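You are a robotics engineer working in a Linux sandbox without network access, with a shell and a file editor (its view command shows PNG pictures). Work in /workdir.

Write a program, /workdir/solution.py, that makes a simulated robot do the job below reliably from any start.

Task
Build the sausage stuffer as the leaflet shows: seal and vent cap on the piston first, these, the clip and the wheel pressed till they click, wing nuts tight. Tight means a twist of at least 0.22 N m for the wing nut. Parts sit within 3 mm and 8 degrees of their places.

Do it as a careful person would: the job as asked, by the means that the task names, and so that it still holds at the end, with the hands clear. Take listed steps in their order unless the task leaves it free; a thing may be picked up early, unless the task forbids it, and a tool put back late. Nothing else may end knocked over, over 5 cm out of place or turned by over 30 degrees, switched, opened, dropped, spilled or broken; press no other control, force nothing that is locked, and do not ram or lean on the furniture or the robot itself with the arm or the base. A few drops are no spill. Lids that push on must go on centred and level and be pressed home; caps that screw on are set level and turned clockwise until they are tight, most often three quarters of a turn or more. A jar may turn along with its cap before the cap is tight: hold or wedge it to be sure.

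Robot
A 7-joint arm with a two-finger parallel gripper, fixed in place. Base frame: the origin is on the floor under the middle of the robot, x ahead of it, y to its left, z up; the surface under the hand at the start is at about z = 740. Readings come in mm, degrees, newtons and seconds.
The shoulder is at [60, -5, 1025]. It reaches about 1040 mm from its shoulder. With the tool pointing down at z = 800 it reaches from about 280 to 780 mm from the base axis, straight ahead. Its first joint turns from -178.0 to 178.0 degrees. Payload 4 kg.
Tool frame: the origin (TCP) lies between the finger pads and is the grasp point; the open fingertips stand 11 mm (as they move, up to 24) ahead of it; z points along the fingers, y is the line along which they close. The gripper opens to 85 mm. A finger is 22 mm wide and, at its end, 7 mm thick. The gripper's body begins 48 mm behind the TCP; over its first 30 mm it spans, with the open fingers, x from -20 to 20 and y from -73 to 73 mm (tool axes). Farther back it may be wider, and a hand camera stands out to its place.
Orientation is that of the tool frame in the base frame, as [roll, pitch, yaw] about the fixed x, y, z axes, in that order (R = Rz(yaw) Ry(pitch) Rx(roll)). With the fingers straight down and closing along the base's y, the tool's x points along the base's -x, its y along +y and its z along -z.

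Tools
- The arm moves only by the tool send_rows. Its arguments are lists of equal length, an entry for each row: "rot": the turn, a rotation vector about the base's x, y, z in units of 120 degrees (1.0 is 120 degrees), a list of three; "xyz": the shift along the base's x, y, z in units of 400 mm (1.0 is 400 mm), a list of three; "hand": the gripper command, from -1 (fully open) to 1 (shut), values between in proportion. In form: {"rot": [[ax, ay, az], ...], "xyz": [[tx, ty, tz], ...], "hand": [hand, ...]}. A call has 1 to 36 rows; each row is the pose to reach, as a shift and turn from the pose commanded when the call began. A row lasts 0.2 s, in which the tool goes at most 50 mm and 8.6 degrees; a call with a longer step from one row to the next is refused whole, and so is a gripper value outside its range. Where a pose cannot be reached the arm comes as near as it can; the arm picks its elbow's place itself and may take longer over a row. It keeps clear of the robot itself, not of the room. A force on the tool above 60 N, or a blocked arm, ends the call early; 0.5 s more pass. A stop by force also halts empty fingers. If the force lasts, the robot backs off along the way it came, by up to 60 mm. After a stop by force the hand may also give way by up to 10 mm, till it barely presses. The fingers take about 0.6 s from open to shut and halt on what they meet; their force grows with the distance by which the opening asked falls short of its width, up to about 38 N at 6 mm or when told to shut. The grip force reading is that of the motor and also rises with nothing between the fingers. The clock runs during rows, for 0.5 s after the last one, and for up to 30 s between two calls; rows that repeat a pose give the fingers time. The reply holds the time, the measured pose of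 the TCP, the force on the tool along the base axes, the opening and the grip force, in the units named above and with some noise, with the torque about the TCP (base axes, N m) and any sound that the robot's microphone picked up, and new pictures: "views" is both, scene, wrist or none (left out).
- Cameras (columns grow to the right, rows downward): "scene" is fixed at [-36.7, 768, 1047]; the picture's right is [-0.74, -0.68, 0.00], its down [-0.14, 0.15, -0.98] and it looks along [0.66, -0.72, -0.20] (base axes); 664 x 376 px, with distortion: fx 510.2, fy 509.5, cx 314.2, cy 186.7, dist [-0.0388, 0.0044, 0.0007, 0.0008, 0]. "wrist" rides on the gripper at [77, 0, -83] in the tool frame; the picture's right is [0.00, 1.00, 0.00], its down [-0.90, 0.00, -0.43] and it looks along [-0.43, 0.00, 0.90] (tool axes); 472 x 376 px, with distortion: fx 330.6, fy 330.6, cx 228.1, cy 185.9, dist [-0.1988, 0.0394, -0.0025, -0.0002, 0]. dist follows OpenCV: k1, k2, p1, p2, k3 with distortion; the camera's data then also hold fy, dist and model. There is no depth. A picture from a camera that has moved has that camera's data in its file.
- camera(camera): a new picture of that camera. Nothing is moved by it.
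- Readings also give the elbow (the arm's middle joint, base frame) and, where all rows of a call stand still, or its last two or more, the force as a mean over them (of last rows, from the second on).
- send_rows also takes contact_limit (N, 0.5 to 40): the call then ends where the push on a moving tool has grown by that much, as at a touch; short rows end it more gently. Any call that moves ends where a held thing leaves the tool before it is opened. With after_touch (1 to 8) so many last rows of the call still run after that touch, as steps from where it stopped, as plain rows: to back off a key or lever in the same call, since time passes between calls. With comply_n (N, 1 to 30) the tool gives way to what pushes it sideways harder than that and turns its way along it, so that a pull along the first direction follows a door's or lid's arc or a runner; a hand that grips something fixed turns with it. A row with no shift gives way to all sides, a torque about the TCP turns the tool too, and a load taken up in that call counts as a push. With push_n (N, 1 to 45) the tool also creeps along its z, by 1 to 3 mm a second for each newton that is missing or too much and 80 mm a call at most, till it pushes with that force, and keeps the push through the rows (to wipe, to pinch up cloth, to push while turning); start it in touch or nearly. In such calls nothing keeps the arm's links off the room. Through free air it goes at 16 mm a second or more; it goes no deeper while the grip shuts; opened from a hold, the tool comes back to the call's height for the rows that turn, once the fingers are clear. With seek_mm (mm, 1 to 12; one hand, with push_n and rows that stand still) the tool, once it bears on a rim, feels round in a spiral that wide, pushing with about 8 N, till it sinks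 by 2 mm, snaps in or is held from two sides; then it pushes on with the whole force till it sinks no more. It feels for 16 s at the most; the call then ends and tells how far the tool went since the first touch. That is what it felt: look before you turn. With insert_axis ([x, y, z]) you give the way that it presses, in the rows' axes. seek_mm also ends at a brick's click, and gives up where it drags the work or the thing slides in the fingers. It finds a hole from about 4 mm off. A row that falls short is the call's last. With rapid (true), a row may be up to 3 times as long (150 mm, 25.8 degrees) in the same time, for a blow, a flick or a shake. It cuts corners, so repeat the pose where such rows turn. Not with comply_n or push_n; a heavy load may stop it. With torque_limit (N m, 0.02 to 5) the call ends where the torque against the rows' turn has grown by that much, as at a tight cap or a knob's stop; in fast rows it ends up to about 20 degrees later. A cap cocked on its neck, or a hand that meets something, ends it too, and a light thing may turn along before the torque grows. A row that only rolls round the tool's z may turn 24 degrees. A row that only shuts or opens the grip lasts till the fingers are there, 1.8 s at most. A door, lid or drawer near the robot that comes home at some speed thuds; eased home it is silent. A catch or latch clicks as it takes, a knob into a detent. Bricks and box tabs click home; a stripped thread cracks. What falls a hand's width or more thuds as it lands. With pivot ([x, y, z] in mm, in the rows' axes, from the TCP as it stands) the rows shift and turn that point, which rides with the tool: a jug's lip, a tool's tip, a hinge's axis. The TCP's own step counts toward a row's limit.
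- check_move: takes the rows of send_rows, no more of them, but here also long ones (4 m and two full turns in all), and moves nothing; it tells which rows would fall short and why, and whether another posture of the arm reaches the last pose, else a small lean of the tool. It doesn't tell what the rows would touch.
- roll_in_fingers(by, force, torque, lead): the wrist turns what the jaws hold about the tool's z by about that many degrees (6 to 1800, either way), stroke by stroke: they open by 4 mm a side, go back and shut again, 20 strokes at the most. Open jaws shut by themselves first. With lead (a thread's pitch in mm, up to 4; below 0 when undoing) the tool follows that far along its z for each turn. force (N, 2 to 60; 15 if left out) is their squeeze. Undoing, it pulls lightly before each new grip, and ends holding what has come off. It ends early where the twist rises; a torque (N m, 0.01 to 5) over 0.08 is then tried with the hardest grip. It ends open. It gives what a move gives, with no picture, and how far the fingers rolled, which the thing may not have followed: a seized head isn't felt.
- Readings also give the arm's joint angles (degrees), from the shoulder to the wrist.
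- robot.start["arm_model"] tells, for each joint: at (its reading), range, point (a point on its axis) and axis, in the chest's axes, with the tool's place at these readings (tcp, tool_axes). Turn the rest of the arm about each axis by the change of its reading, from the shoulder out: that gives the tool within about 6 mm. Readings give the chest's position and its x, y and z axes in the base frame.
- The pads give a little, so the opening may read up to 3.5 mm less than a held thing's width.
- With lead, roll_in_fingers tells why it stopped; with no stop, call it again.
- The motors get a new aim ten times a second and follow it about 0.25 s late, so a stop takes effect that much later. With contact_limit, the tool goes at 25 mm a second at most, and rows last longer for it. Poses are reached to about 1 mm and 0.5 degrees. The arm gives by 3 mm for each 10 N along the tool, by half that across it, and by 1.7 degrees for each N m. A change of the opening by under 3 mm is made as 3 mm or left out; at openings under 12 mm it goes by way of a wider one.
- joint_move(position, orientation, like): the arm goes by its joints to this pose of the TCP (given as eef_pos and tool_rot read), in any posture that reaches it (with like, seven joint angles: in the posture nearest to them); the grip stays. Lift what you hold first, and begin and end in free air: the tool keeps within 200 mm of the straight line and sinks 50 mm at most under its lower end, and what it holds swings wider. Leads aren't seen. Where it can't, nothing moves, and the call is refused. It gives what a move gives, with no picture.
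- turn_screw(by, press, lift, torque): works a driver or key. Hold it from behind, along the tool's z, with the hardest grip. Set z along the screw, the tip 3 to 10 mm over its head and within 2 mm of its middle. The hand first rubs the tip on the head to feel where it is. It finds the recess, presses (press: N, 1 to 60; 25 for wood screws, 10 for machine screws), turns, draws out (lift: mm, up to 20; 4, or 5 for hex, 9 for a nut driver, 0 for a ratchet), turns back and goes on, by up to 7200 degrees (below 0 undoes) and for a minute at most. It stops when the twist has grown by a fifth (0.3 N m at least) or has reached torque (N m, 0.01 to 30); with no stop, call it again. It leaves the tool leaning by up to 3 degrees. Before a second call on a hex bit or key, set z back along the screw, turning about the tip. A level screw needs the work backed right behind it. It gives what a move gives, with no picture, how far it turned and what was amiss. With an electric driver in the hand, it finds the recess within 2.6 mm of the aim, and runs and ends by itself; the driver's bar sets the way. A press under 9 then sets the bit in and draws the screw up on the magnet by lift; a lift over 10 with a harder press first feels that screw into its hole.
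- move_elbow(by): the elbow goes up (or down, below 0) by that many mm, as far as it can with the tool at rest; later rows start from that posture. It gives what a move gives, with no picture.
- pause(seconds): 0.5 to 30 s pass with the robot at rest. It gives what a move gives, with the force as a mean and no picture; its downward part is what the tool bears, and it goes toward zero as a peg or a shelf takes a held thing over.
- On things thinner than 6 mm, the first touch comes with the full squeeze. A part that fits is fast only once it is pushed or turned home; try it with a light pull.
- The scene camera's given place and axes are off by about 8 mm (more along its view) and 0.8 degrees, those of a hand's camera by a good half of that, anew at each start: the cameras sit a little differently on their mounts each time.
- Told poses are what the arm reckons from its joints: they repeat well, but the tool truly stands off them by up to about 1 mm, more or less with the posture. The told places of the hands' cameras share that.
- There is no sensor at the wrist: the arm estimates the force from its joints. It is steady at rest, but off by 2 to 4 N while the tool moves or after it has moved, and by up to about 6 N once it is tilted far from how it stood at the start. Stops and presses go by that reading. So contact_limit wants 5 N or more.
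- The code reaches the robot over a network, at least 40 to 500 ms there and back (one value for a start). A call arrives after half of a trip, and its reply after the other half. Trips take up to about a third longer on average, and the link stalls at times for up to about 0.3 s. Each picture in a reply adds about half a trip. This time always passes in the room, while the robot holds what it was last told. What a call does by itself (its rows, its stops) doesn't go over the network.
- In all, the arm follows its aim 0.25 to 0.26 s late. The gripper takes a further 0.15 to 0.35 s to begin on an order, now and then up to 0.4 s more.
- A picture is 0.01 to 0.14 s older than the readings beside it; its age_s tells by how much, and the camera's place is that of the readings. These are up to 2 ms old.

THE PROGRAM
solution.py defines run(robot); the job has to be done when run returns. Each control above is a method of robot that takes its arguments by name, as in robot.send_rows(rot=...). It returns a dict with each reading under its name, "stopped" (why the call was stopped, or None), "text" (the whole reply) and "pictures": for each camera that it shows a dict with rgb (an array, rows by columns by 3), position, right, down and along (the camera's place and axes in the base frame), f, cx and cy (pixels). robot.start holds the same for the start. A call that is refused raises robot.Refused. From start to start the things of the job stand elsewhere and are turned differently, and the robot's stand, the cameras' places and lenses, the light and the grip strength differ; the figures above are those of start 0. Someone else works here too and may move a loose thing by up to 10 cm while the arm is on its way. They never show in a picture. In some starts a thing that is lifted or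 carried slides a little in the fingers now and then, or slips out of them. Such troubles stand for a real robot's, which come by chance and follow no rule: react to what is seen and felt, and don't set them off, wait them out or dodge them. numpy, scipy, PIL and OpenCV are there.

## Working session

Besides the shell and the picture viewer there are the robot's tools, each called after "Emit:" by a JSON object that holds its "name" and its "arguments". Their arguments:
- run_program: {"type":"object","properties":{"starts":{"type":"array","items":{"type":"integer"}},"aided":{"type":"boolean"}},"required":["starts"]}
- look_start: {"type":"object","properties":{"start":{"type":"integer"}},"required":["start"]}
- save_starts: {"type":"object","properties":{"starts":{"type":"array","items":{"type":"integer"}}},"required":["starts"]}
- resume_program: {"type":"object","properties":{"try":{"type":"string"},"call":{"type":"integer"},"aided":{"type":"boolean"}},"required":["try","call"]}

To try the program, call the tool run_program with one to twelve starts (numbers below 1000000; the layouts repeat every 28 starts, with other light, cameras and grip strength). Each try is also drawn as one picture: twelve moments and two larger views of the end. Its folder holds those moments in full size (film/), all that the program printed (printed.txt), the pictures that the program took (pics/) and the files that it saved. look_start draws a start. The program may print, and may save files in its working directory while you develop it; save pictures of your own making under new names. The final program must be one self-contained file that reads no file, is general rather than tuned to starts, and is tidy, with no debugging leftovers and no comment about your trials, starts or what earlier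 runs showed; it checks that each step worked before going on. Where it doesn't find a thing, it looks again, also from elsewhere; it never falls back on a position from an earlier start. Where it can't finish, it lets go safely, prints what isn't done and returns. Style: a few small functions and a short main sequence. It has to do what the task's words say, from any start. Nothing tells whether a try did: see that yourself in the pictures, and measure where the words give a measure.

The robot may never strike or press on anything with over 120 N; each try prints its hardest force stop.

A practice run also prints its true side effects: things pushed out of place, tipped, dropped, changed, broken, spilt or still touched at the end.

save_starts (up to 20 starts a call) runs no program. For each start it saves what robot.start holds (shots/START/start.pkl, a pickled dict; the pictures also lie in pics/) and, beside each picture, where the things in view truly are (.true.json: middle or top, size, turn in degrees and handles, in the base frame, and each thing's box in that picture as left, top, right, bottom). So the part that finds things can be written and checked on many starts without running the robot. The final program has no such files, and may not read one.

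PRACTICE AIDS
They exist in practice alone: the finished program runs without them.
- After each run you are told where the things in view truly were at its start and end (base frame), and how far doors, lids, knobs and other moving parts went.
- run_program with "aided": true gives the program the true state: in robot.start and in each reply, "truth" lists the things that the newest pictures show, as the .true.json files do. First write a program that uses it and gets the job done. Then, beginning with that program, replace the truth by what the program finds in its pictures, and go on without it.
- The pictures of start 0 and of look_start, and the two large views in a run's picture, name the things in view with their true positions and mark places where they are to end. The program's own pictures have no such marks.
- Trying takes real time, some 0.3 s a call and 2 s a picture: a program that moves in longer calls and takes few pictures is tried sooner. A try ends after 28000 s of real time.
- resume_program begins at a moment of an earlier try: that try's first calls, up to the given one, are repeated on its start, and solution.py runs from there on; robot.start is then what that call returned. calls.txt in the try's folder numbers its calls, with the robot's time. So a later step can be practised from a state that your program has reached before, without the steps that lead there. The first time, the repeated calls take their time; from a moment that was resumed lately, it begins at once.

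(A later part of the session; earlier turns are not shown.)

View /workdir/tmp/a.png

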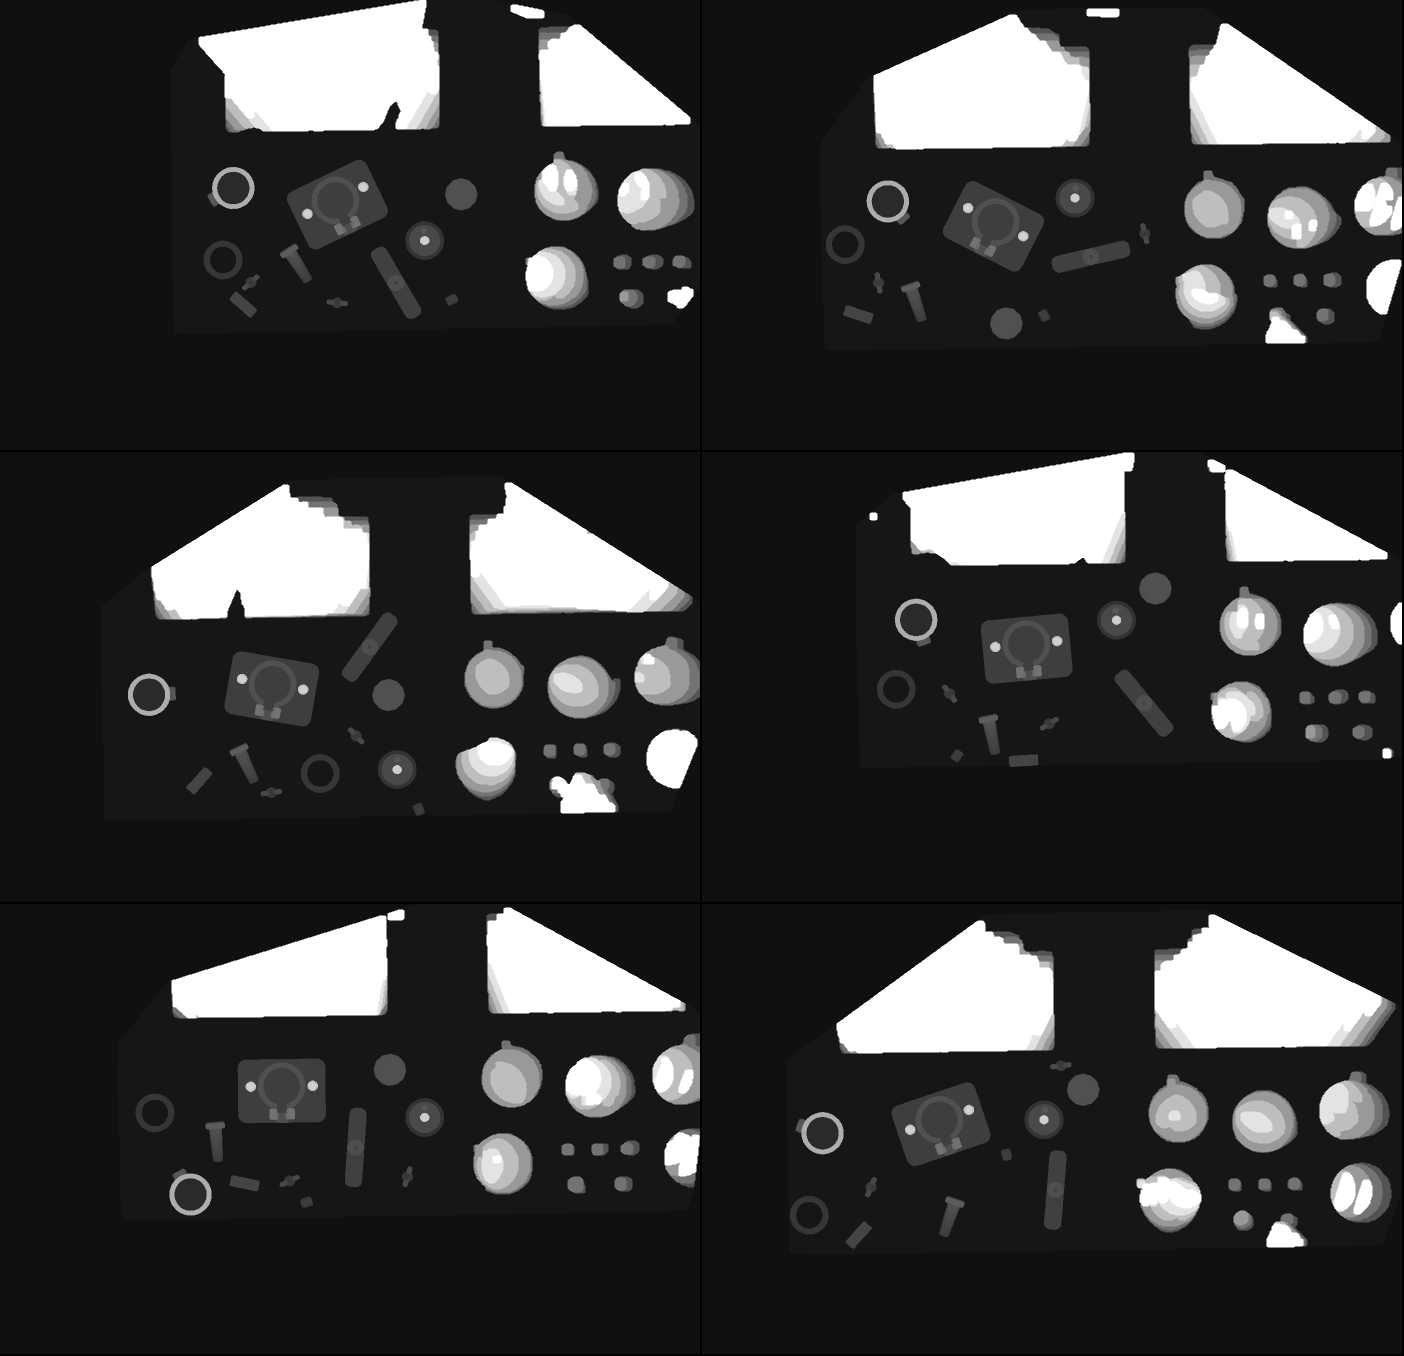

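```bash
cd /workdir && ls && wc -l src/*.py && cat build.sh && ls runs | tail
```

```text
__pycache__
build.sh
dev
embed.sh
old
pics
res.sh
runs
shots
solution.py
src
start0
tmp
  148 src/a_geometry.py
  167 src/b_robot.py
  124 src/c_parts.py
  155 src/d_vision.py
   60 src/e_search.py
   99 src/f_plan.py
  131 src/g_scene.py
  229 src/h_fitter.py
   26 src/i_main.py
 1139 total
#!/bin/sh
# build.sh [addon]: solution.py from the sections, with a development add-on if given
cd /workdir; cat src/*.py dev/dbg.py > dev/lib.py
if [ -n "$1" ]; then cat dev/lib.py "$@" > solution.py; else cat src/*.py > solution.py; fi
python3 -m py_compile solution.py
020_start106
020_start107
020_start108
020_start109
021_start4
022_start4
023_start0
023_start1
023_start11
024_start0
```

```bash
cd /workdir && cat src/a_geometry.py src/b_robot.py src/c_parts.py
```

```text
"""Builds the sausage stuffer: finds each part with the hand camera, carries it to its seat and checks it."""
from dataclasses import dataclass, field
from functools import cache, cached_property, partial
from itertools import islice, pairwise, product

import cv2
import numpy as np
from numpy.linalg import inv, norm
from scipy.spatial.transform import Rotation


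class Trouble(Exception):
    """A step did not work out."""


# ---------------------------------------------------------------- poses (4 x 4; mm and degrees)

def frame(at=(0, 0, 0), rpy=(0, 0, 0)):
    pose = np.eye(4)
    pose[:3, :3], pose[:3, 3] = Rotation.from_euler('xyz', rpy, degrees=True).as_matrix(), at
    return pose


def twist(step):
    """The pose of a shift (first three numbers) and a rotation vector (last three)."""
    pose = np.eye(4)
    pose[:3, :3], pose[:3, 3] = Rotation.from_rotvec(step[3:], degrees=True).as_matrix(), step[:3]
    return pose


def change(old, new):
    """The shift and rotation vector, in base axes, that lead from one pose to another."""
    turn = Rotation.from_matrix(new[:3, :3] @ old[:3, :3].T).as_rotvec(degrees=True)
    return np.r_[new[:3, 3] - old[:3, 3], turn]


def moved(pose, step):
    """The pose shifted, and turned about its own origin, in base axes."""
    new = twist(step) @ pose
    new[:3, 3] = pose[:3, 3] + step[:3]
    return new


def put(pose, points):
    return np.asarray(points) @ pose[:3, :3].T + pose[:3, 3]


def up(pose, height):
    return frame((0, 0, height)) @ pose


def spin(angle):
    return frame(rpy=(0, 0, angle))


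def hand(yaw, tilt):
    """The fingers point down, tilted toward the heading yaw; the camera is on that side."""
    return frame(rpy=(180, -tilt, yaw))


def heading(x, y, *_):
    return np.degrees(np.arctan2(y, x))


def grid(*axes):
    return np.stack(np.meshgrid(*axes, indexing='ij'), -1)


# ---------------------------------------------------------------- shapes

def lathe(profile, at=(0, 0), sides=24, arc=(0, 360)):
    a = np.radians(np.linspace(*arc, sides + 1))
    return np.array([np.c_[at[0] + r * np.cos(a), at[1] + r * np.sin(a), 0 * a + z] for r, z in profile])


def tube(inner, outer, z0, z1, **more):
    return lathe([(inner, z0), (outer, z0), (outer, z1), (inner, z1), (inner, z0)], **more)


def prism(corners, z0, z1):
    rim = np.array([*corners, corners[0]], float)
    hub = 0 * rim + rim[:-1].mean(0)
    return np.array([np.c_[xy, 0 * xy[:, 0] + z] for xy, z in ((hub, z0), (rim, z0), (rim, z1), (hub, z1))])


def box(x0, x1, y0, y1, z0, z1, r=0):
    (x0, x1), (y0, y1) = sorted((x0, x1)), sorted((y0, y1))
    centres = (x1 - r, y1 - r), (x0 + r, y1 - r), (x0 + r, y0 + r), (x1 - r, y0 + r)
    return prism([(x + r * np.cos(a), y + r * np.sin(a)) for k, (x, y) in enumerate(centres)
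                  for a in (k + np.linspace(0, 1, 5 if r else 1)) * np.pi / 2], z0, z1)


def turned(solid, rpy, at=(0, 0, 0)):
    return put(frame(at, rpy), solid)


class Mesh:
    """Solids made of four-sided faces, which can tell their visible edges and what they hide."""

    def __init__(self, *solids, clear=False):
        self.solids, self.clear = solids, clear
        quads, edges, sides = [], [], []
        for solid in solids:
            q = np.stack([solid[:-1, :-1], solid[:-1, 1:], solid[1:, 1:], solid[1:, :-1]], 2)
            index = sum(map(len, quads)) + np.arange(q[..., 0, 0].size).reshape(q.shape[:2])
            quads.append(q.reshape(-1, 4, 3))
            edges += [q[:, :, :2].reshape(-1, 2, 3), q[:, :, ::3].reshape(-1, 2, 3)]
            sides += [np.c_[index.ravel(), np.roll(index, 1, axis).ravel()] for axis in (0, 1)]
        self.quads, self.edges, self.sides = np.vstack(quads), np.vstack(edges), np.vstack(sides)
        self.corners = self.quads.reshape(-1, 3)
        self.bounds = grid(*zip(self.corners.min(0), self.corners.max(0))).reshape(-1, 3)
        normals = np.cross(self.quads[:, 2] - self.quads[:, 0], self.quads[:, 3] - self.quads[:, 1])
        self.normals = normals / norm(normals, axis=1, keepdims=True)
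        self.lengths = norm(self.edges[:, 1] - self.edges[:, 0], axis=1)
        self.sharp = self.normals[self.sides].prod(1).sum(1) < 0.8

    @cache
    def surface(self, spacing):
        points = []
        for a, b, c, d in self.quads:
            spans = max(norm(b - a), norm(c - d)), max(norm(d - a), norm(c - b))
            s, t = grid(*(np.linspace(0, 1, int(span / spacing) + 2) for span in spans)).reshape(-1, 2, 1).swapaxes(0, 1)
            points.append((1 - t) * (a + s * (b - a)) + t * (d + s * (c - d)))
        return np.vstack(points)

    def facing(self, eye):
        return ((eye - self.quads[:, 0]) * self.normals).sum(1) > 0

    def outline(self, eye, spacing):
        """Points along the silhouette and the sharp edges that face the eye, and the edges' directions."""
        front = self.facing(eye)[self.sides]
        shown = np.flatnonzero((front[:, 0] != front[:, 1]) | self.sharp & (front.any(1) | self.clear))
        ends = np.cumsum(self.lengths[shown])
        marks = np.arange(spacing / 2, ends[-1], spacing)
        which = np.searchsorted(ends, marks)
        a, b = self.edges[shown[which]].swapaxes(0, 1)
        along = (b - a) / norm(b - a, axis=1, keepdims=True)
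        return b - along * (ends[which] - marks)[:, None], along

    def hides(self, eye, points):
        front = self.facing(eye) & (not self.clear)
        rays, normals, points = self.quads[front] - eye, self.normals[front], points - eye
        behind = points @ normals.T < (normals * rays[:, 0]).sum(1) - 0.4
        for k in range(4):
            behind &= points @ np.cross(rays[:, k], rays[:, k - 1]).T >= -1e-3
        return behind.any(1)


# ---------------------------------------------------------------- the robot

TABLE = 740
CRUISE = TABLE + 205                     # the hand and its load travel above this height
SHOULDER = np.array([60, 0, 1025])
UPPER_ARM, FOREARM, WRIST = 420.8, 314.4, 309.6
LENS, LENS_AXIS = np.array([77, 0, -83]), np.array([-0.43, 0, 0.903])
OPEN = 85


def fingertip(gap):
    """How far the fingertips stand ahead of the TCP at that opening."""
    return np.sqrt(57.15 ** 2 - (gap / 2 - 6.2) ** 2) - 33.15


@cache
def gripper(gap, whole=True):
    """The hand in the tool frame; if not whole, only what the hand camera sees of it."""
    z, y = fingertip(gap), gap / 2
    outlines = [(11.3, [(y, z), (y, z - 38), (y + 7, z - 38), (y + 7, z)]),
                (11.3, [(y + 7, z - 1), (y + 7, z - 38), (y + 15, z - 34), (y + 13, z - 12)]),
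                (14, [(y + 15, z - 33), (y + 4, z - 42), (y + 22, z - 58), (y + 32, z - 49)]),
                (20, [(y + 10, z - 37), (y + 1, z - 42), (8, -74), (19, -82), (y + 14, z - 47)]),
                (14, [(y + 32, z - 49), (y + 20, z - 52), (30, -90), (68, -92)])]
    fingers = [turned(prism(outline, -half, half), (90, 0, yaw)) for half, outline in outlines for yaw in (90, -90)]
    body = [box(-20, 20, -45, 45, -100, -50), box(-40, 40, -40, 40, -145, -100), box(-62, -28, -15, 15, -120, -82),
            box(35, 98, -16, 16, -125, -80), box(-46, 46, -46, 46, -355, -145), box(40, 80, -47, 47, -170, -135)]
    return Mesh(*fingers, *body * whole)


def wrist(pose):
    return put(pose, (0, 0, -WRIST)) - SHOULDER


def joints(pose, like=np.zeros(7)):
    """The joint angles that reach the pose with the elbow up and the wrist as near to the given angles as can be."""
    x, y, z = wrist(pose)
    span = np.clip(norm((x, y, z)), UPPER_ARM - FOREARM + 1, UPPER_ARM + FOREARM - 1)
    bend = np.degrees(np.arccos((span ** 2 - UPPER_ARM ** 2 - FOREARM ** 2) / (2 * UPPER_ARM * FOREARM)))
    lift = np.degrees(np.arccos((span ** 2 + UPPER_ARM ** 2 - FOREARM ** 2) / (2 * span * UPPER_ARM)))
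    swing, lean = heading(x, y), heading(z, np.hypot(x, y)) - lift
    rest = frame(rpy=(0, lean + bend, swing)).T @ pose
    tilt = heading(rest[2, 2], norm(rest[:2, 2]))
    ways = [np.array([swing, lean, 0, bend, -heading(*side * rest[:, 2]), side * tilt, heading(*side * rest[2, :2])]) for side in (1, -1)]
    return min(ways, key=lambda q: norm((q - like)[4:] * (1.5, 0, 1)))


def posture(q):
    """The pose of the tool at these joint angles."""
    upper = frame(SHOULDER, (0, q[1], q[0])) @ frame((0, 0, UPPER_ARM), (0, 0, -q[2]))
    lower = frame(rpy=(0, q[3], 0)) @ frame((0, 0, FOREARM), (0, 0, -q[4]))
    return upper @ lower @ frame(rpy=(0, q[5], 0)) @ frame((0, 0, WRIST), (0, 0, 180 - q[6]))


def strain(pose, above):
    """How near the arm gets to its limits on the way down to the pose; 1 or more is out of reach."""
    top = joints(above)
    return (abs(np.array([top, joints(pose, top)])[:, 3:] - (81, 0, 0, 0)) / (59, 150, 110, 160)).max()


def cruising(pose, load=None):
    """The pose raised until the hand and its load (points in the tool frame) are above all parts."""
    points = gripper(0).corners if load is None else np.vstack([gripper(0).corners, load])
    return up(pose, max(0, CRUISE - put(pose, points)[:, 2].min()))


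def drawn_in(pose):
    """The pose drawn toward the robot as far as the arm's length demands."""
    x, y, z = wrist(pose)
    excess = max(0, 1 - np.sqrt(722 ** 2 - z ** 2) / np.hypot(x, y))
    return frame((-x * excess, -y * excess, 0)) @ pose


class Arm:
    """Moves the robot; all steps are reckoned from the measured pose."""

    def __init__(self, robot):
        self.robot, self.opening, self.clicks = robot, OPEN, 0
        self.load = None                 # the points of the held part, in the tool frame
        self.note(robot.start)

    def note(self, reply):
        """Takes in the robot's reply and tells why the call was stopped, if it was."""
        self.reply, self.pose, self.gap = reply, frame(reply['eef_pos'], reply['tool_rot']), reply['finger_gap']
        self.angles, self.force = np.array(reply['joint angles']), np.array(reply.get('mean force', reply['contact_force']))
        self.torque = reply['ft_torque'][2]
        self.clicks += any(sound in reply.get('heard', '') for sound in ('snap', 'click'))
        if 'left the tool' not in (reply['stopped'] or ''):
            return reply['stopped']
        if self.load is not None:
            self.load = None
            raise Trouble('it slipped out of the fingers')

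    def picture(self):
        return self.robot.camera(camera='wrist')['pictures']['wrist']

    def rows(self, steps, **options):
        steps = np.array(steps, float)
        return self.note(self.robot.send_rows(xyz=(steps[:, :3] / 400).tolist(), rot=(steps[:, 3:] / 120).tolist(),
                                              hand=[1 - 2 * self.opening / OPEN] * len(steps), **options))

    def shift(self, step, pace=40, sweep=6, **options):
        """Goes straight by that step, at most pace mm and sweep degrees a row; tells why it stopped early, if so."""
        count = int(max(norm(step[:3]) / pace, norm(step[3:]) / sweep)) + 1
        for done in range(0, count, 34):
            marks = np.arange(1, min(34, count - done) + 1)
            if self.rows(np.outer([*marks, marks[-1]], step) / count, **options):
                return self.reply['stopped']

    def move(self, pose, within=3, **options):
        for _ in range(3):
            if self.shift(change(self.pose, pose), **options):
                raise Trouble('the hand met something')
            if norm(change(self.pose, pose)) < within:
                return
        if norm(change(self.pose, pose)) > 5:
            raise Trouble('a pose was out of reach')

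    def hop(self, pose, like):
        angles = Rotation.from_matrix(pose[:3, :3]).as_euler('xyz', degrees=True)
        try:
            reply = self.robot.joint_move(position=pose[:3, 3].tolist(), orientation=angles.tolist(), like=like.tolist())
        except self.robot.Refused:
            return self.move(pose)
        if self.note(reply):
            raise Trouble('the arm met something')

    def rise(self):
        """Goes straight up until the hand and its load are above all parts."""
        top = drawn_in(cruising(self.pose, self.load))
        if top[2, 3] > self.pose[2, 3] + 2:
            self.move(top)

    def travel(self, pose):
        """Goes straight up, across by the joints, and straight down to the pose."""
        self.rise()
        end = drawn_in(cruising(pose, self.load))
        now, then = self.angles, joints(end)
        hops = int(np.max(np.abs(then - now) / (45, 35, 60, 45, 50, 40, 170))) + 1
        for q in np.linspace(now, then, hops + 1)[1:-1]:
            self.hop(drawn_in(cruising(posture(q), self.load)), q)
        self.hop(end, then)
        self.move(pose)

    def grip(self, opening):
        opening = np.clip(opening, 0, OPEN)
        if opening != self.opening:
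            self.opening = opening
            self.rows(np.zeros((3, 6)))

    def lower(self, depth):
        """Goes down slowly by that depth, or until it touches something."""
        self.shift((0, 0, -depth, 0, 0, 0), pace=2, contact_limit=6)

    def bear(self, force, free):
        """Pushes straight down with that force, or until something clicks; free is the reading in free air."""
        clicks = self.clicks
        for _ in range(14):
            excess = self.force - free - (0, 0, force)
            if self.clicks > clicks or abs(excess[2]) < 1.5:
                break
            step = np.clip(excess * (0.2, 0.2, 0.6), (-1, -1, -4), (1, 1, 6))
            self.rows([[*step, 0, 0, 0]] * 3)

    def turn(self, angle, sweep, **options):
        """Turns clockwise about the vertical, at most sweep degrees a row; tells why it stopped early, if so."""
        return self.shift((0, 0, 0, 0, 0, -angle), sweep=sweep, **options)
# ---------------------------------------------------------------- the kit

@dataclass(eq=False)
class Grip:
    pose: np.ndarray                     # of the tool, in the part's frame
    width: float
    cost: float


def grips(width, spot, depth, yaws, tilts, rest=np.eye(4)):
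    """Grips on a resting part whose pads reach down to the spot (turned by the yaw) and bear on depth mm above it."""
    pad = grid(np.arange(-11, 12), [0], fingertip(width) - np.arange(38)).reshape(-1, 3)
    found = []
    for yaw, tilt in product(yaws, tilts):
        points = put(hand(0, tilt), pad)
        low = points[:, 2].min()
        x, y, _ = points[points[:, 2] < low + depth].mean(0)
        pose = inv(rest) @ spin(yaw) @ frame(np.subtract(spot, (x, y, low))) @ hand(0, tilt)
        found.append(Grip(pose, width, abs(tilt - tilts[0]) / 40))
    return found


@dataclass(eq=False)
class Part:
    name: str
    mesh: Mesh
    colour: tuple
    grips: list                          # grips that can seat it
    spares: list = ()                    # further grips, good for moving it on the table
    tamps: list = ()                     # for a part that clicks: ways to press on it with the fingertips
    rest: np.ndarray = field(default_factory=frame)      # its pose when it lies at the table's origin
    mark: Mesh = None                    # the detail that tells which way a round part faces
    ways: list = (0,)                    # the turns about the vertical in which it can go on its seat
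    host: 'Part' = None
    seat: np.ndarray = None              # its place in the host's frame
    hovers: tuple = ()                   # the heights above its seat at which it is lined up
    jam: float = 0                       # if it stops higher above its seat than this, it has not gone in
    short: float = 0                     # how far above its seat the fingers have to let go of it
    push: float = 0                      # the force with which the grip presses it home


# Colours are ranges of redness, blueness and brightness, as logarithms relative to the table's.
GREEN = (-0.08, 0.08), (-0.09, 0.08), (-1.3, 0.6)
RED = (0.25, 3), (-0.2, 0.5), (-3, 0.6)
ORANGE = (0.35, 1.2), (-1.5, -0.2), (-1.3, 0.5)
BLUE = (-1, 0.05), (0.25, 1.2), (-1.5, 0.5)
WHITE = (0.07, 0.27), (0.03, 0.25), (0, 1.5)
BLACK = (0.04, 0.3), (0.04, 0.3), (-2.5, 0)
STEEL = (0.06, 0.27), (0.04, 0.27), (-1.5, 1.5)
GLASS = (0.04, 0.17), (0.04, 0.17), (-0.7, 0.3)

ROUND = range(0, 360, 15)
LEANING = 0, 20, 40
CAP_REST, NOZZLE_REST = frame((8, 0, 6.3), (0, -90, 0)), frame((0, 0, 15.7), (8, 0, 0))
WING = (7, 2), (13.4, 5.1), (17.9, 14.8), (16.4, 18.9), (10.9, 18.5), (7, 10.7)
STUB = tube(0, 2.8, 19.1, 27, at=(19.4, 0))[:4]
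OUTLET = turned(tube(7, 10.7, 39, 49.7), (90, 0, 0), (0, 0, 18))

STAND = Part(
    'stand', Mesh(box(-84.1, 84.1, -69.7, 51.1, 2.3, 13.1, 13), tube(40, 44.2, 13.1, 23, sides=40, arc=(-71, 251)),
                  box(-10.1, 10.1, -69.7, -56.2, 13.1, 22.3),
                  *(solid for s in (1, -1) for solid in (
                      box(s * 16.8, s * 21.9, -63.5, -47.6, 13.1, 49.3), box(s * 12.8, s * 16.8, -50.3, -47.6, 13.1, 44.3),
                      box(s * 10.4, s * 16.8, -63.5, -56.2, 13.1, 44.3),
                      lathe([(0, 13.1), (7, 13.1), (7, 141.6), (3.8, 141.6), (3.8, 169), (0, 169)], (s * 62, 0))))),
    RED, grips(44, (-55.5, 0, 22), 26, [90], (25, 35, 15, 45)))
PISTON = Part(
    'piston', Mesh(lathe([(0, 0), (35.3, 0), (35.3, 8.4), (27.9, 8.4), (27.9, 19.1), (0, 19.1)], sides=48), STUB,
                   lathe([(0, 19.1), (5.8, 19.1), (5.8, 152.3), (4.1, 152.3), (4.1, 164), (0, 164)])),
    WHITE, grips(11.6, (0, 0, 124), 28, ROUND, (15, 0, 30, 45)), mark=Mesh(STUB),
    host=STAND, seat=frame((0, 0, 19)), hovers=(122,), jam=12, push=15)
SEAL = Part(
    'seal', Mesh(tube(29.9, 35.3, 0, 9.5, sides=48)),
    ORANGE, [grip for y in (32.5, -32.5) for grip in grips(5.4, (0, y, 3), 6.5, ROUND, [50])],
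    spares=grips(5.4, (0, 32.5, 2), 7.5, ROUND, LEANING), tamps=grips(61, (0, 0, 9.5), 1, ROUND, (56, 62)), ways=ROUND,
    host=PISTON, seat=frame((0, 0, 9)), hovers=(170, 25), jam=14, short=8.5)
CAP = Part(
    'vent cap', Mesh(lathe([(0, 10), (3.2, 10), (3.2, 0), (6.3, 0), (6.3, 15), (5.3, 16), (0, 16)])),
    BLUE, grips(12.6, (-4, 0, 1.2), 8, [0], [55], CAP_REST) + grips(12.6, (4.5, 0, 1.2), 8, [180], [-42], CAP_REST),
    spares=grips(12.6, (0, 0, 1.5), 9, (0, 180), LEANING, CAP_REST) + grips(16, (0, 0, 1.5), 9, (90, 270), LEANING, CAP_REST),
    tamps=grips(0, (-2.5, 0, 16), 1, (165, 180, 195), (60, 65)), rest=CAP_REST, ways=range(-30, 31, 15),
    host=PISTON, seat=frame((19.4, 0, 20)), hovers=(24, 13), jam=5.8, short=4)
BARREL = Part(
    'barrel', Mesh(lathe([(0, 0), (38.8, 0), (38.8, 115), (35.8, 115), (35.8, 5), (0, 5)], sides=48), OUTLET, clear=True),
    GLASS, grips(78, (0, 0, 87), 28, ROUND, (0, 15, 30, 45)), mark=Mesh(OUTLET),
    host=STAND, seat=frame((0, 0, 14)), hovers=(50,), jam=6, push=8)
NOZZLE = Part(
    'nozzle', Mesh(turned(box(-15.7, 15.7, -15.5, 15.5, -1.9, 1.9), (90, 0, 0)),
                   turned(lathe([(0, 1.9), (9.6, 1.9), (6.7, 70), (0, 70)]), (90, 0, 0))),
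    WHITE, grips(17.6, (-29, 0, 3), 14, [90], (25, 35, 45), NOZZLE_REST),
    spares=grips(17.6, (-29, 0, 3), 14, [90], (10, -10), NOZZLE_REST) + grips(17.6, (29, 0, 3), 14, [270], LEANING, NOZZLE_REST),
    rest=NOZZLE_REST, host=STAND, seat=frame((0, -53.3, 31.5)), hovers=(46,), jam=8, push=8)
CLIP = Part(
    'clip', Mesh(box(-25.5, 25.5, -7.8, 7.8, 12, 16.2), *(box(s * 23, s * 25.5, -7.8, 7.8, 0, 12) for s in (1, -1))),
    BLACK, grips(51.5, (0, 0, 2), 14, (90, 270), (35, 45)),
    spares=grips(15.6, (0, 0, 3), 13, (0, 180), LEANING) + grips(51.5, (0, 0, 2), 14, (90, 270), (0, 15)),
    tamps=grips(0, (0, 0, 16.2), 1, (90, 270), (35, 45)), ways=(0, 180),
    host=STAND, seat=frame((0, -55.5, 39)), hovers=(25,), jam=6.5, push=33)
CROSSHEAD = Part(
    'crosshead', Mesh(box(-76, 76, -13.8, 13.8, 0, 14, 9), tube(7.2, 12.9, 14, 22),
                      *(tube(4.5, 4.51, 14, 14.01, at=(x, 0), sides=16) for x in (62, -62))),
    RED, grips(27.6, (0, 0, 3), 11, (0, 180), (0, 15, 30)), spares=grips(27.6, (0, 0, 3), 11, (0, 180), [45]), ways=(0, 180),
    host=STAND, seat=frame((0, 0, 142)), hovers=(52,), jam=7, push=8)
NUTS = [Part(
    'wing nut', Mesh(lathe([(4, 0), (7.7, 0), (7.2, 10.7), (4, 10.7), (4, 0)]),
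                     *(turned(prism(WING, -1.6, 1.6), (90, 0, yaw)) for yaw in (0, 180))),
    STEEL, grips(15.2, (0, 0, 2), 9, (0, 180), [0]),
    spares=grips(15.2, (0, 0, 2), 9, (0, 180), (20, 40)) + grips(35.8, (0, 0, 4), 14, (90, 270), LEANING), ways=ROUND,
    host=STAND, seat=frame((x, 0, 156)), hovers=(26,), jam=10.5, push=4) for x in (62, -62)]
WHEEL = Part(
    'wheel', Mesh(tube(0, 12, 0, 13.5)[:4], lathe([(0, 13.5), (29, 13.5), (29, 22.5), (0, 25)], sides=12)),
    BLACK, grips(56, (0, 0, 10), 12, range(15, 360, 30), (0, 15, 30)), spares=grips(56, (0, 0, 10), 12, range(15, 360, 30), [45]),
    tamps=grips(0, (0, 0, 25), 1, ROUND, (0, 15, 30)), ways=ROUND[::2],
    host=STAND, seat=frame((0, 0, 171)), hovers=(24,), jam=6.5, push=28)
KIT = [STAND, SEAL, CAP, BARREL, NOZZLE, CLIP, PISTON, CROSSHEAD, *NUTS, WHEEL]


@cache
def joined(part, fitted):
    """The part's mesh with those of the fitted parts that sit on it."""
    riders = [put(rider.seat, solid) for rider in fitted if rider.host is part for solid in joined(rider, fitted).solids]
    return Mesh(*part.mesh.solids, *riders) if riders else part.mesh
```

```bash
cd /workdir && cat src/d_vision.py src/e_search.py src/f_plan.py
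```

```text
# ---------------------------------------------------------------- pictures

class Shot:
    """A picture of the hand camera. Things in it are pairs of a mesh and a pose."""

    def __init__(self, picture, tool, gap):
        self.picture, self.tool, self.fingers = picture, tool, (gripper(round(gap), False), tool)
        self.image = cv2.GaussianBlur(picture['rgb'].astype(np.float32), (0, 0), 0.7)
        self.camera = np.eye(4)
        self.camera[:3] = np.transpose([picture[key] for key in ('right', 'down', 'along', 'position')])

    def pixels(self, points, pose=np.eye(4)):
        """Where points, given in a frame with that pose, lie in the picture."""
        points = put(inv(self.camera) @ pose, points)
        x, y = np.moveaxis(np.clip(points[..., :2] / np.maximum(points[..., 2:], 1), -1.2, 1.2), -1, 0)
        p, (k1, k2, p1, p2, _) = self.picture, self.picture['dist']
        r = x * x + y * y
        gain = 1 + k1 * r + k2 * r * r
        return np.stack([p['cx'] + p['f'] * (x * gain + 2 * p1 * x * y + p2 * (r + 2 * x * x)),
                         p['cy'] + p['fy'] * (y * gain + p1 * (r + 2 * y * y) + 2 * p2 * x * y)], -1)

    def shows(self, pixels):
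        return ((pixels > 3) & (pixels < np.array(self.image.shape[1::-1]) - 4)).all(-1)

    def cover(self, things, margin=2):
        """The mask of the pixels that the things cover."""
        mask = np.zeros(self.image.shape[:2], np.uint8)
        for mesh, pose in things:
            for quad in self.pixels(mesh.quads, pose).round().astype(np.int32):
                cv2.fillConvexPoly(mask, quad, 1)
        return cv2.dilate(mask, np.ones((2 * margin + 1,) * 2)) > 0

    def coloured(self, colour, table):
        """The mask of the pixels that have this colour."""
        r, g, b = np.moveaxis(np.log((cv2.GaussianBlur(self.image, (0, 0), 0.7) + 6) / (table + 6)), -1, 0)
        return np.all([(low < tone) & (tone < high) for tone, (low, high) in zip((r - g, b - g, g), colour)], 0)

    def edges(self, mesh, pose, others):
        """The mesh's visible edge points, their pixels and the edges' normals in the picture."""
        eye = put(inv(pose), self.camera[:3, 3])
        scale = norm(eye) / self.picture['f']
        points, along = mesh.outline(eye, 3 * scale)
        pixels = self.pixels(points, pose)
        along = self.pixels(points + along * scale, pose) - pixels
        seen = self.shows(pixels) & (norm(along, axis=1) > 0.3)
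        for blind, at in (self.fingers, (mesh, pose), *others):
            seen[seen] = ~blind.hides(put(inv(at), self.camera[:3, 3]), put(inv(at) @ pose, points[seen]))
        return points[seen], pixels[seen], along[seen, ::-1] * (1, -1) / norm(along[seen], axis=1, keepdims=True)

    @cached_property
    def grain(self):
        """For each pixel, the doubled angle of its gradient as a vector, whose length nears 1 on an edge."""
        y, x = np.gradient(self.image, axis=(0, 1)) / np.sqrt(self.image.mean(2, keepdims=True) + 20)
        xx, xy, yy = (cv2.GaussianBlur(term.sum(2), (0, 0), 0.6) for term in (x * x, x * y, y * y))
        return np.dstack([xx - yy, 2 * xy]) * (~self.cover([self.fingers]) / (xx + yy + 0.15))[..., None]

    def rate(self, pixels, normals):
        """How clearly an edge with that normal lies at each pixel (up to 1)."""
        x, y = normals.T
        return (sample(self.grain, pixels) * np.c_[x * x - y * y, 2 * x * y]).sum(-1)

    def seek(self, pixels, normals, reach):
        """How far along each normal the likeliest edge lies, and how strong it is."""
        marks = np.arange(-reach - 1, reach + 1.1, 0.5)
        lines = pixels[:, None] + marks[:, None] * normals[:, None]
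        shade = np.mean([sample(self.image, lines + normals[:, None, ::-1] * (side, -side), cv2.INTER_CUBIC)
                         for side in (-1.2, 0, 1.2)], 0)
        slope = norm(shade[:, 2:] - shade[:, :-2], axis=2) / np.sqrt(shade[:, 1:-1].mean(2).clip(0) + 20)
        a, b, c, marks = slope[:, :-2], slope[:, 1:-1], slope[:, 2:], marks[2:-2]
        merit = np.where((b >= a) & (b > c), np.sqrt(b) * np.exp(-(marks / reach) ** 2), 0)
        best = np.arange(len(pixels)), merit.argmax(1)
        a, b, c = a[best], b[best], c[best]
        return marks[best[1]] + (a - c) / np.minimum(a - 2 * b + c, -1e-6) / 4, np.where(merit[best] > 0, b, 0)


def sample(image, pixels, kind=cv2.INTER_LINEAR):
    """The image's values at a table of pixels; zero outside it."""
    return cv2.remap(image.astype(np.float32), pixels.astype(np.float32), None, kind)


def scan(mesh, pose, shots, others, shifts):
    """Which of the shifts puts most of the mesh's edges on those of the pictures."""
    merit = -norm(shifts, axis=1) / 10
    for shot in shots:
        points, _, normals = shot.edges(mesh, pose, others)
        if len(points):
            merit += shot.rate(shot.pixels(put(pose, points) + shifts[:, None]), normals).sum(1)
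    return merit.argmax()


def fit(mesh, shots, others, place, spread, start, reaches):
    """Finds the numbers x, each about zero within its spread, at which the mesh's edges at the pose place(x, shot)
    lie on those of the pictures. Also tells what share of its edges were found there."""
    x = np.divide(start, np.maximum(spread, 1e-6))
    for reach in reaches:
        rows = [np.zeros((0, len(x) + 2))]
        for shot in shots:
            points, pixels, normals = shot.edges(mesh, place(x * spread, shot), others)
            if len(points):
                nudged = (place((x + dx) * spread, shot) for dx in np.eye(len(x)) / 100)
                slopes = [100 * ((shot.pixels(points, pose) - pixels) * normals).sum(1) for pose in nudged]
                rows.append(np.column_stack([*slopes, *shot.seek(pixels, normals, reach)]))
        *slopes, offsets, strengths = np.vstack(rows).T
        slopes, trust, step = np.array(slopes), np.minimum(strengths / 0.6, 1) ** 2, 0 * x
        for k in range(6):
            weights = trust / (1 + ((offsets - step @ slopes) / (reach / (3 + k) + 0.15)) ** 2) / 4
            step = np.linalg.solve(slopes * weights @ slopes.T + np.eye(len(x)), slopes * weights @ offsets - x)
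        x += step
    return x * spread, (trust * np.exp(-(offsets - step @ slopes) ** 2)).sum() / (len(trust) + 10)


SLIDING = 20, 20, 0, 0, 0, 20            # how far a part can be off on the table: along x, y, z and about them
SLIPPING = 2.5, 0.3, 2.5, 1, 4, 1        # the same in the fingers, in the tool's axes
FINE = 4, 3, 2, 2


def align(mesh, pose, shots, others, spread=SLIDING, axes=None):
    """The pose near the given one that the pictures show, and how well they show it (0 to 1)."""
    axes = frame(pose[:3, 3]) if axes is None else axes
    shots = [shot for shot in shots if shot.shows(shot.pixels(mesh.corners, pose)).any()]

    def place(x, shot=None):
        return axes @ twist(x) @ inv(axes) @ pose
    shifts = grid(*(np.arange(-8, 9) if s > 2 else [0] for s in spread[:3])).reshape(-1, 3)
    shift = shifts[scan(mesh, pose, shots, others, shifts @ axes[:3, :3].T)]
    starts = [np.zeros(6), np.r_[shift, 0, 0, 0]][:1 + shift.any()]
    x, match = max((fit(mesh, shots, others, place, spread, start, FINE) for start in starts), key=lambda found: found[1])
    return place(x), match


def calibrate(pose, shots):
    """The stand's pose, and the error in the camera's told place, from views of the stand."""
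    def place(x, shot):
        return shot.camera @ inv(twist(x[6:])) @ inv(shot.camera) @ moved(pose, x[:6])
    x, match = fit(STAND.mesh, shots, [], place, SLIDING + (8, 8, 8, 1, 1, 1), np.zeros(12), (14, 12, 10, 8, 6) + FINE)
    return moved(pose, x[:6]), twist(x[6:]), match


def orient(part, pose, shots, others):
    """The pose turned about the vertical so that the part's mark lies where the pictures show it."""
    def merit(pose):
        seen = [(shot, *shot.edges(part.mark, pose, [(part.mesh, pose), *others])[1:]) for shot in shots]
        return sum((shot.rate(pixels[None], normals) - 0.25).sum() for shot, pixels, normals in seen if len(pixels))
    return max((pose @ spin(angle) for angle in range(0, 360, 3)), key=merit)


def hollow(pose, shots):
    """How much darker than its rim the middle of the lying cap's end is: over 0.7 at a hole, and just 0.7 if unseen."""
    shot = min(shots, key=lambda shot: put(inv(pose), shot.camera[:3, 3])[2])
    eye = put(inv(pose), shot.camera[:3, 3])
    if -eye[2] < 0.45 * norm(eye):
        return 0.7
    face = grid(np.arange(-2.5, 2.6, 0.5), np.arange(-6, 6.1, 0.5), [0])[:, :, 0]
    blue = cv2.blur(sample(shot.image, shot.pixels(face, pose))[..., 2], (3, 3)) + 4
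    return np.log(np.minimum(blue[:, :8].max(1), blue[:, -8:].max(1)) / blue[:, 9:-9].min(1)).max()
# ---------------------------------------------------------------- searching the table

CORNER, CELLS = np.array([150, -500]), (900, 1400)           # of the table's maps, whose cells are 1 mm wide


def plane(height, middle=CORNER, radius=np.inf):
    """Points 2 mm apart at that height above the table: all over it, or around a middle."""
    low, high = np.maximum(CORNER, middle[:2] - radius), np.minimum(CORNER + CELLS, middle[:2] + radius)
    return grid(np.arange(low[0], high[0], 2), np.arange(low[1], high[1], 2), [TABLE + height])[:, :, 0]


def table_colour(shots):
    """The commonest colour ahead of the robot."""
    ahead = plane(0, np.array([590, 200]), 200)[::3, ::3]
    colours = np.vstack([sample(shot.image, shot.pixels(ahead))[shot.shows(shot.pixels(ahead))] for shot in shots])
    tints = np.log(colours[:, ::2] + 6) - np.log(colours[:, 1:2] + 6)
    counts, *marks = np.histogram2d(*tints.T, bins=[np.arange(-1, 1, 0.04)] * 2)
    peak = [mark[k] + 0.02 for mark, k in zip(marks, np.unravel_index(counts.argmax(), counts.shape))]
    return np.median(colours[norm(tints - peak, axis=1) < 0.06], axis=0)


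def spot(part, shots, others, table, middle=CORNER, radius=np.inf):
    """The likeliest poses of the part, with how well its colour fills its outline and the table's surrounds it."""
    body = put(part.rest, part.mesh.surface(1.5))
    body = body[body[:, 2] < 26]
    centre = (body.min(0) + body.max(0)) / 2
    points, sums = plane(centre[2], middle, radius), 0
    for shot in shots:
        masks = shot.coloured(part.colour, table), shot.coloured(GREEN, table), np.ones(shot.image.shape[:2])
        sums += sample(np.dstack(masks) * ~shot.cover([shot.fingers, *others])[..., None], shot.pixels(points))
    own, green, _ = np.moveaxis(2 * sums / (sums[..., 2:] + 0.1) - 1, -1, 0)
    yaws, merits = range(0, 360, 360 if part in (SEAL, PISTON, WHEEL) else 10), []
    for yaw in yaws:
        half = int(norm(body - centre, axis=1).max() / 2) + 8
        inside = np.zeros((2 * half + 1,) * 2, np.float32)
        inside[tuple((put(spin(yaw), body - centre)[:, :2] / 2 + half).round().astype(int).T)] = 1
        halo = cv2.dilate(inside, np.ones((13, 13))) - cv2.dilate(inside, np.ones((5, 5)))
        merits.append(cv2.filter2D(own, -1, inside / inside.sum()) + cv2.filter2D(green / 3 - own, -1, halo / halo.sum()))
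    merits = np.array(merits) / 2.33
    for _ in range(3):
        turn, x, y = np.unravel_index(merits.argmax(), merits.shape)
        for k in range(turn, turn - len(yaws), -3):
            if k == turn or merits[k, x, y] > max(0.5, merits[turn, x, y] - 0.12):
                yield frame(points[x, y], (0, 0, yaws[k])) @ frame(-centre) @ part.rest, merits[turn, x, y]
        merits[:, norm(points - points[x, y], axis=2) < 25] = -1


def chart(shots, things, table):
    """A height map of what else stands on the table: each spot is as high as no picture sees past it."""
    def seen(masks, level):
        return np.any([sample(mask, shot.pixels(plane(level))) > 0.5 for mask, shot in zip(masks, shots)], 0)
    greens = [cv2.morphologyEx(np.uint8(shot.coloured(GREEN, table) & ~shot.cover([shot.fingers])), cv2.MORPH_OPEN, np.ones((3, 3)))
              for shot in shots]
    outlines, _ = cv2.findContours(cv2.erode(np.uint8(seen(greens, 0)), np.ones((9, 9))), cv2.RETR_EXTERNAL, cv2.CHAIN_APPROX_SIMPLE)
    taken = cv2.fillConvexPoly(np.zeros(plane(0).shape[:2], np.uint8), cv2.convexHull(max(outlines, key=cv2.contourArea)), 1)
    heights, clear = TABLE - 1 + np.float32(taken), [green | shot.cover(things, 4) for green, shot in zip(greens, shots)]
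    for low, high in pairwise((4, 25, 50, 90, 140, 200, 270)):
        taken = cv2.morphologyEx(taken & ~seen(clear, low), cv2.MORPH_OPEN, np.ones((5, 5)))
        heights[taken > 0] = TABLE + high
    return heights.repeat(2, 0).repeat(2, 1)
# ---------------------------------------------------------------- room to move

BLOCKED = 100                            # the cost of each loose part that is in the way
SLACK = 16                               # how much wider than a part the fingers come down on it


def cells(points):
    return tuple(np.clip((points[:, :2] - CORNER).round().astype(int), 0, np.subtract(CELLS, 1)).T)


class Room:
    """Height maps of the table with things on it, one with a tight margin and one with a wide one."""

    def __init__(self, clutter, things, movable):
        heights, owners = clutter.copy(), np.uint8(clutter > TABLE) * 255
        for part, (mesh, pose) in things.items():
            points = put(pose, mesh.surface(1.5))
            np.maximum.at(heights, cells(points), np.float32(points[:, 2]))
            owners[cells(points)] = KIT.index(part) if part in movable else 255
        margin = cv2.getStructuringElement(cv2.MORPH_ELLIPSE, (7, 7))
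        self.tight, self.owners = cv2.dilate(heights, margin), cv2.dilate(owners, margin)
        self.wide, self.known = cv2.dilate(heights, np.ones((25, 25))), {}

    def hits(self, points):
        """The movable parts that lie at or above the points; None stands for anything else."""
        owners = self.owners[cells(points)][points[:, 2] < self.tight[cells(points)]]
        return [KIT[k] if 0 < k < len(KIT) else None for k in np.unique(owners)]

    def cost(self, pose, opening, load=None):
        """How awkward it is to bring the hand straight down to the pose; infinite if it cannot be done."""
        key = opening, (pose.round(2) + 0).tobytes()
            self.known[key] = np.inf
            if (worst := strain(pose, cruising(pose, load))) < 1:
                points = reach_of(pose, opening)
                if None not in (hits := self.hits(points)):
                    near = (points[:, 2] < self.wide[cells(points)] + 8).sum()
                    self.known[key] = worst ** 6 + np.sqrt(near) / 30 + BLOCKED * len(hits)

    def gripping(self, part, pose, grips, slack=SLACK):
        """The cost of each grip on the part at that pose."""
        return np.array([grip.cost + self.cost(pose @ grip.pose, grip.width + slack, put(inv(grip.pose), part.mesh.bounds))
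                         for grip in grips])

    def seating(self, part, host):
        """The cost of each way round (rows) and grip (columns) of seating the part on its host at that pose."""
        costs = np.array([self.gripping(part, up(host, part.short) @ seat, part.grips, 10) for seat in seats(part)])
        return costs + (self.tamping(part, host).min() if part.short else 0)

    def tamping(self, part, host):
        return self.gripping(part, up(host, 4) @ part.seat, part.tamps, 0)

    def spots(self, part, shunned):
        """Free places for the part, the best first, away from the shunned point."""
        points = plane(0)[::8, ::8].reshape(-1, 3)
        clearance = cv2.distanceTransform(np.uint8(self.tight == TABLE), cv2.DIST_L2, 5)[cells(points)]
        slack = np.minimum(clearance, norm(points - shunned, axis=1) - 110)
        slack -= norm(put(part.rest, part.mesh.corners)[:, :2], axis=1).max()
        merit = np.minimum(slack, 45) - abs(norm((points - SHOULDER)[:, :2], axis=1) - 530) / 5
        merit[slack < 8] = -np.inf
        while np.isfinite(merit.max()):
            yield (point := points[merit.argmax()])
            merit[norm(points - point, axis=1) < 45] = -np.inf


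def reach_of(pose, opening):
    """Points all over the hand at that pose."""
    return put(pose, gripper(round(min(opening, OPEN))).surface(6))


def seats(part):
    return [part.seat @ spin(way) for way in part.ways]


def cheapest(options, costs, complaint):
    if not np.isfinite(costs).any():
        raise Trouble(complaint)
    return options[np.argmin(costs)]


def viewpoint(room, target, distance, yaw, tilt):
    """A pose from which the hand camera faces the target, as near to the wish as there is room for."""
    wishes = product(range(-135, 181, 45), range(-75, 76, 25), range(-30, 31, 10), (0, 40, 90))
    for roll, turn, lean, back in sorted(wishes, key=lambda wish: norm(np.divide(wish, (130, 25, 8, 50)))):
        view = frame(target) @ hand(heading(*target - SHOULDER) + yaw + turn, tilt + lean) @ twist(np.r_[0, 0, 0, LENS_AXIS * roll])
        pose = view @ frame(-LENS - LENS_AXIS * (distance + back))
        if room.cost(up(pose, -15), OPEN) < 1 and strain(pose, pose) < 1:
            return pose
    raise Trouble('there is no room to look')


def within_reach(stand):
    """The stand's pose, drawn toward the robot until the hand can work straight down on it."""
    offsets = (put(stand, [(0, 0, 0), (62, 0, 0), (-62, 0, 0)]) - SHOULDER) * (1, 1, 0)
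    excess = (norm(offsets, axis=1) - (635, 665, 665)).max()
    return frame(-offsets[0] / norm(offsets[0]) * (excess + 5)) @ stand if excess > 0 else stand
```

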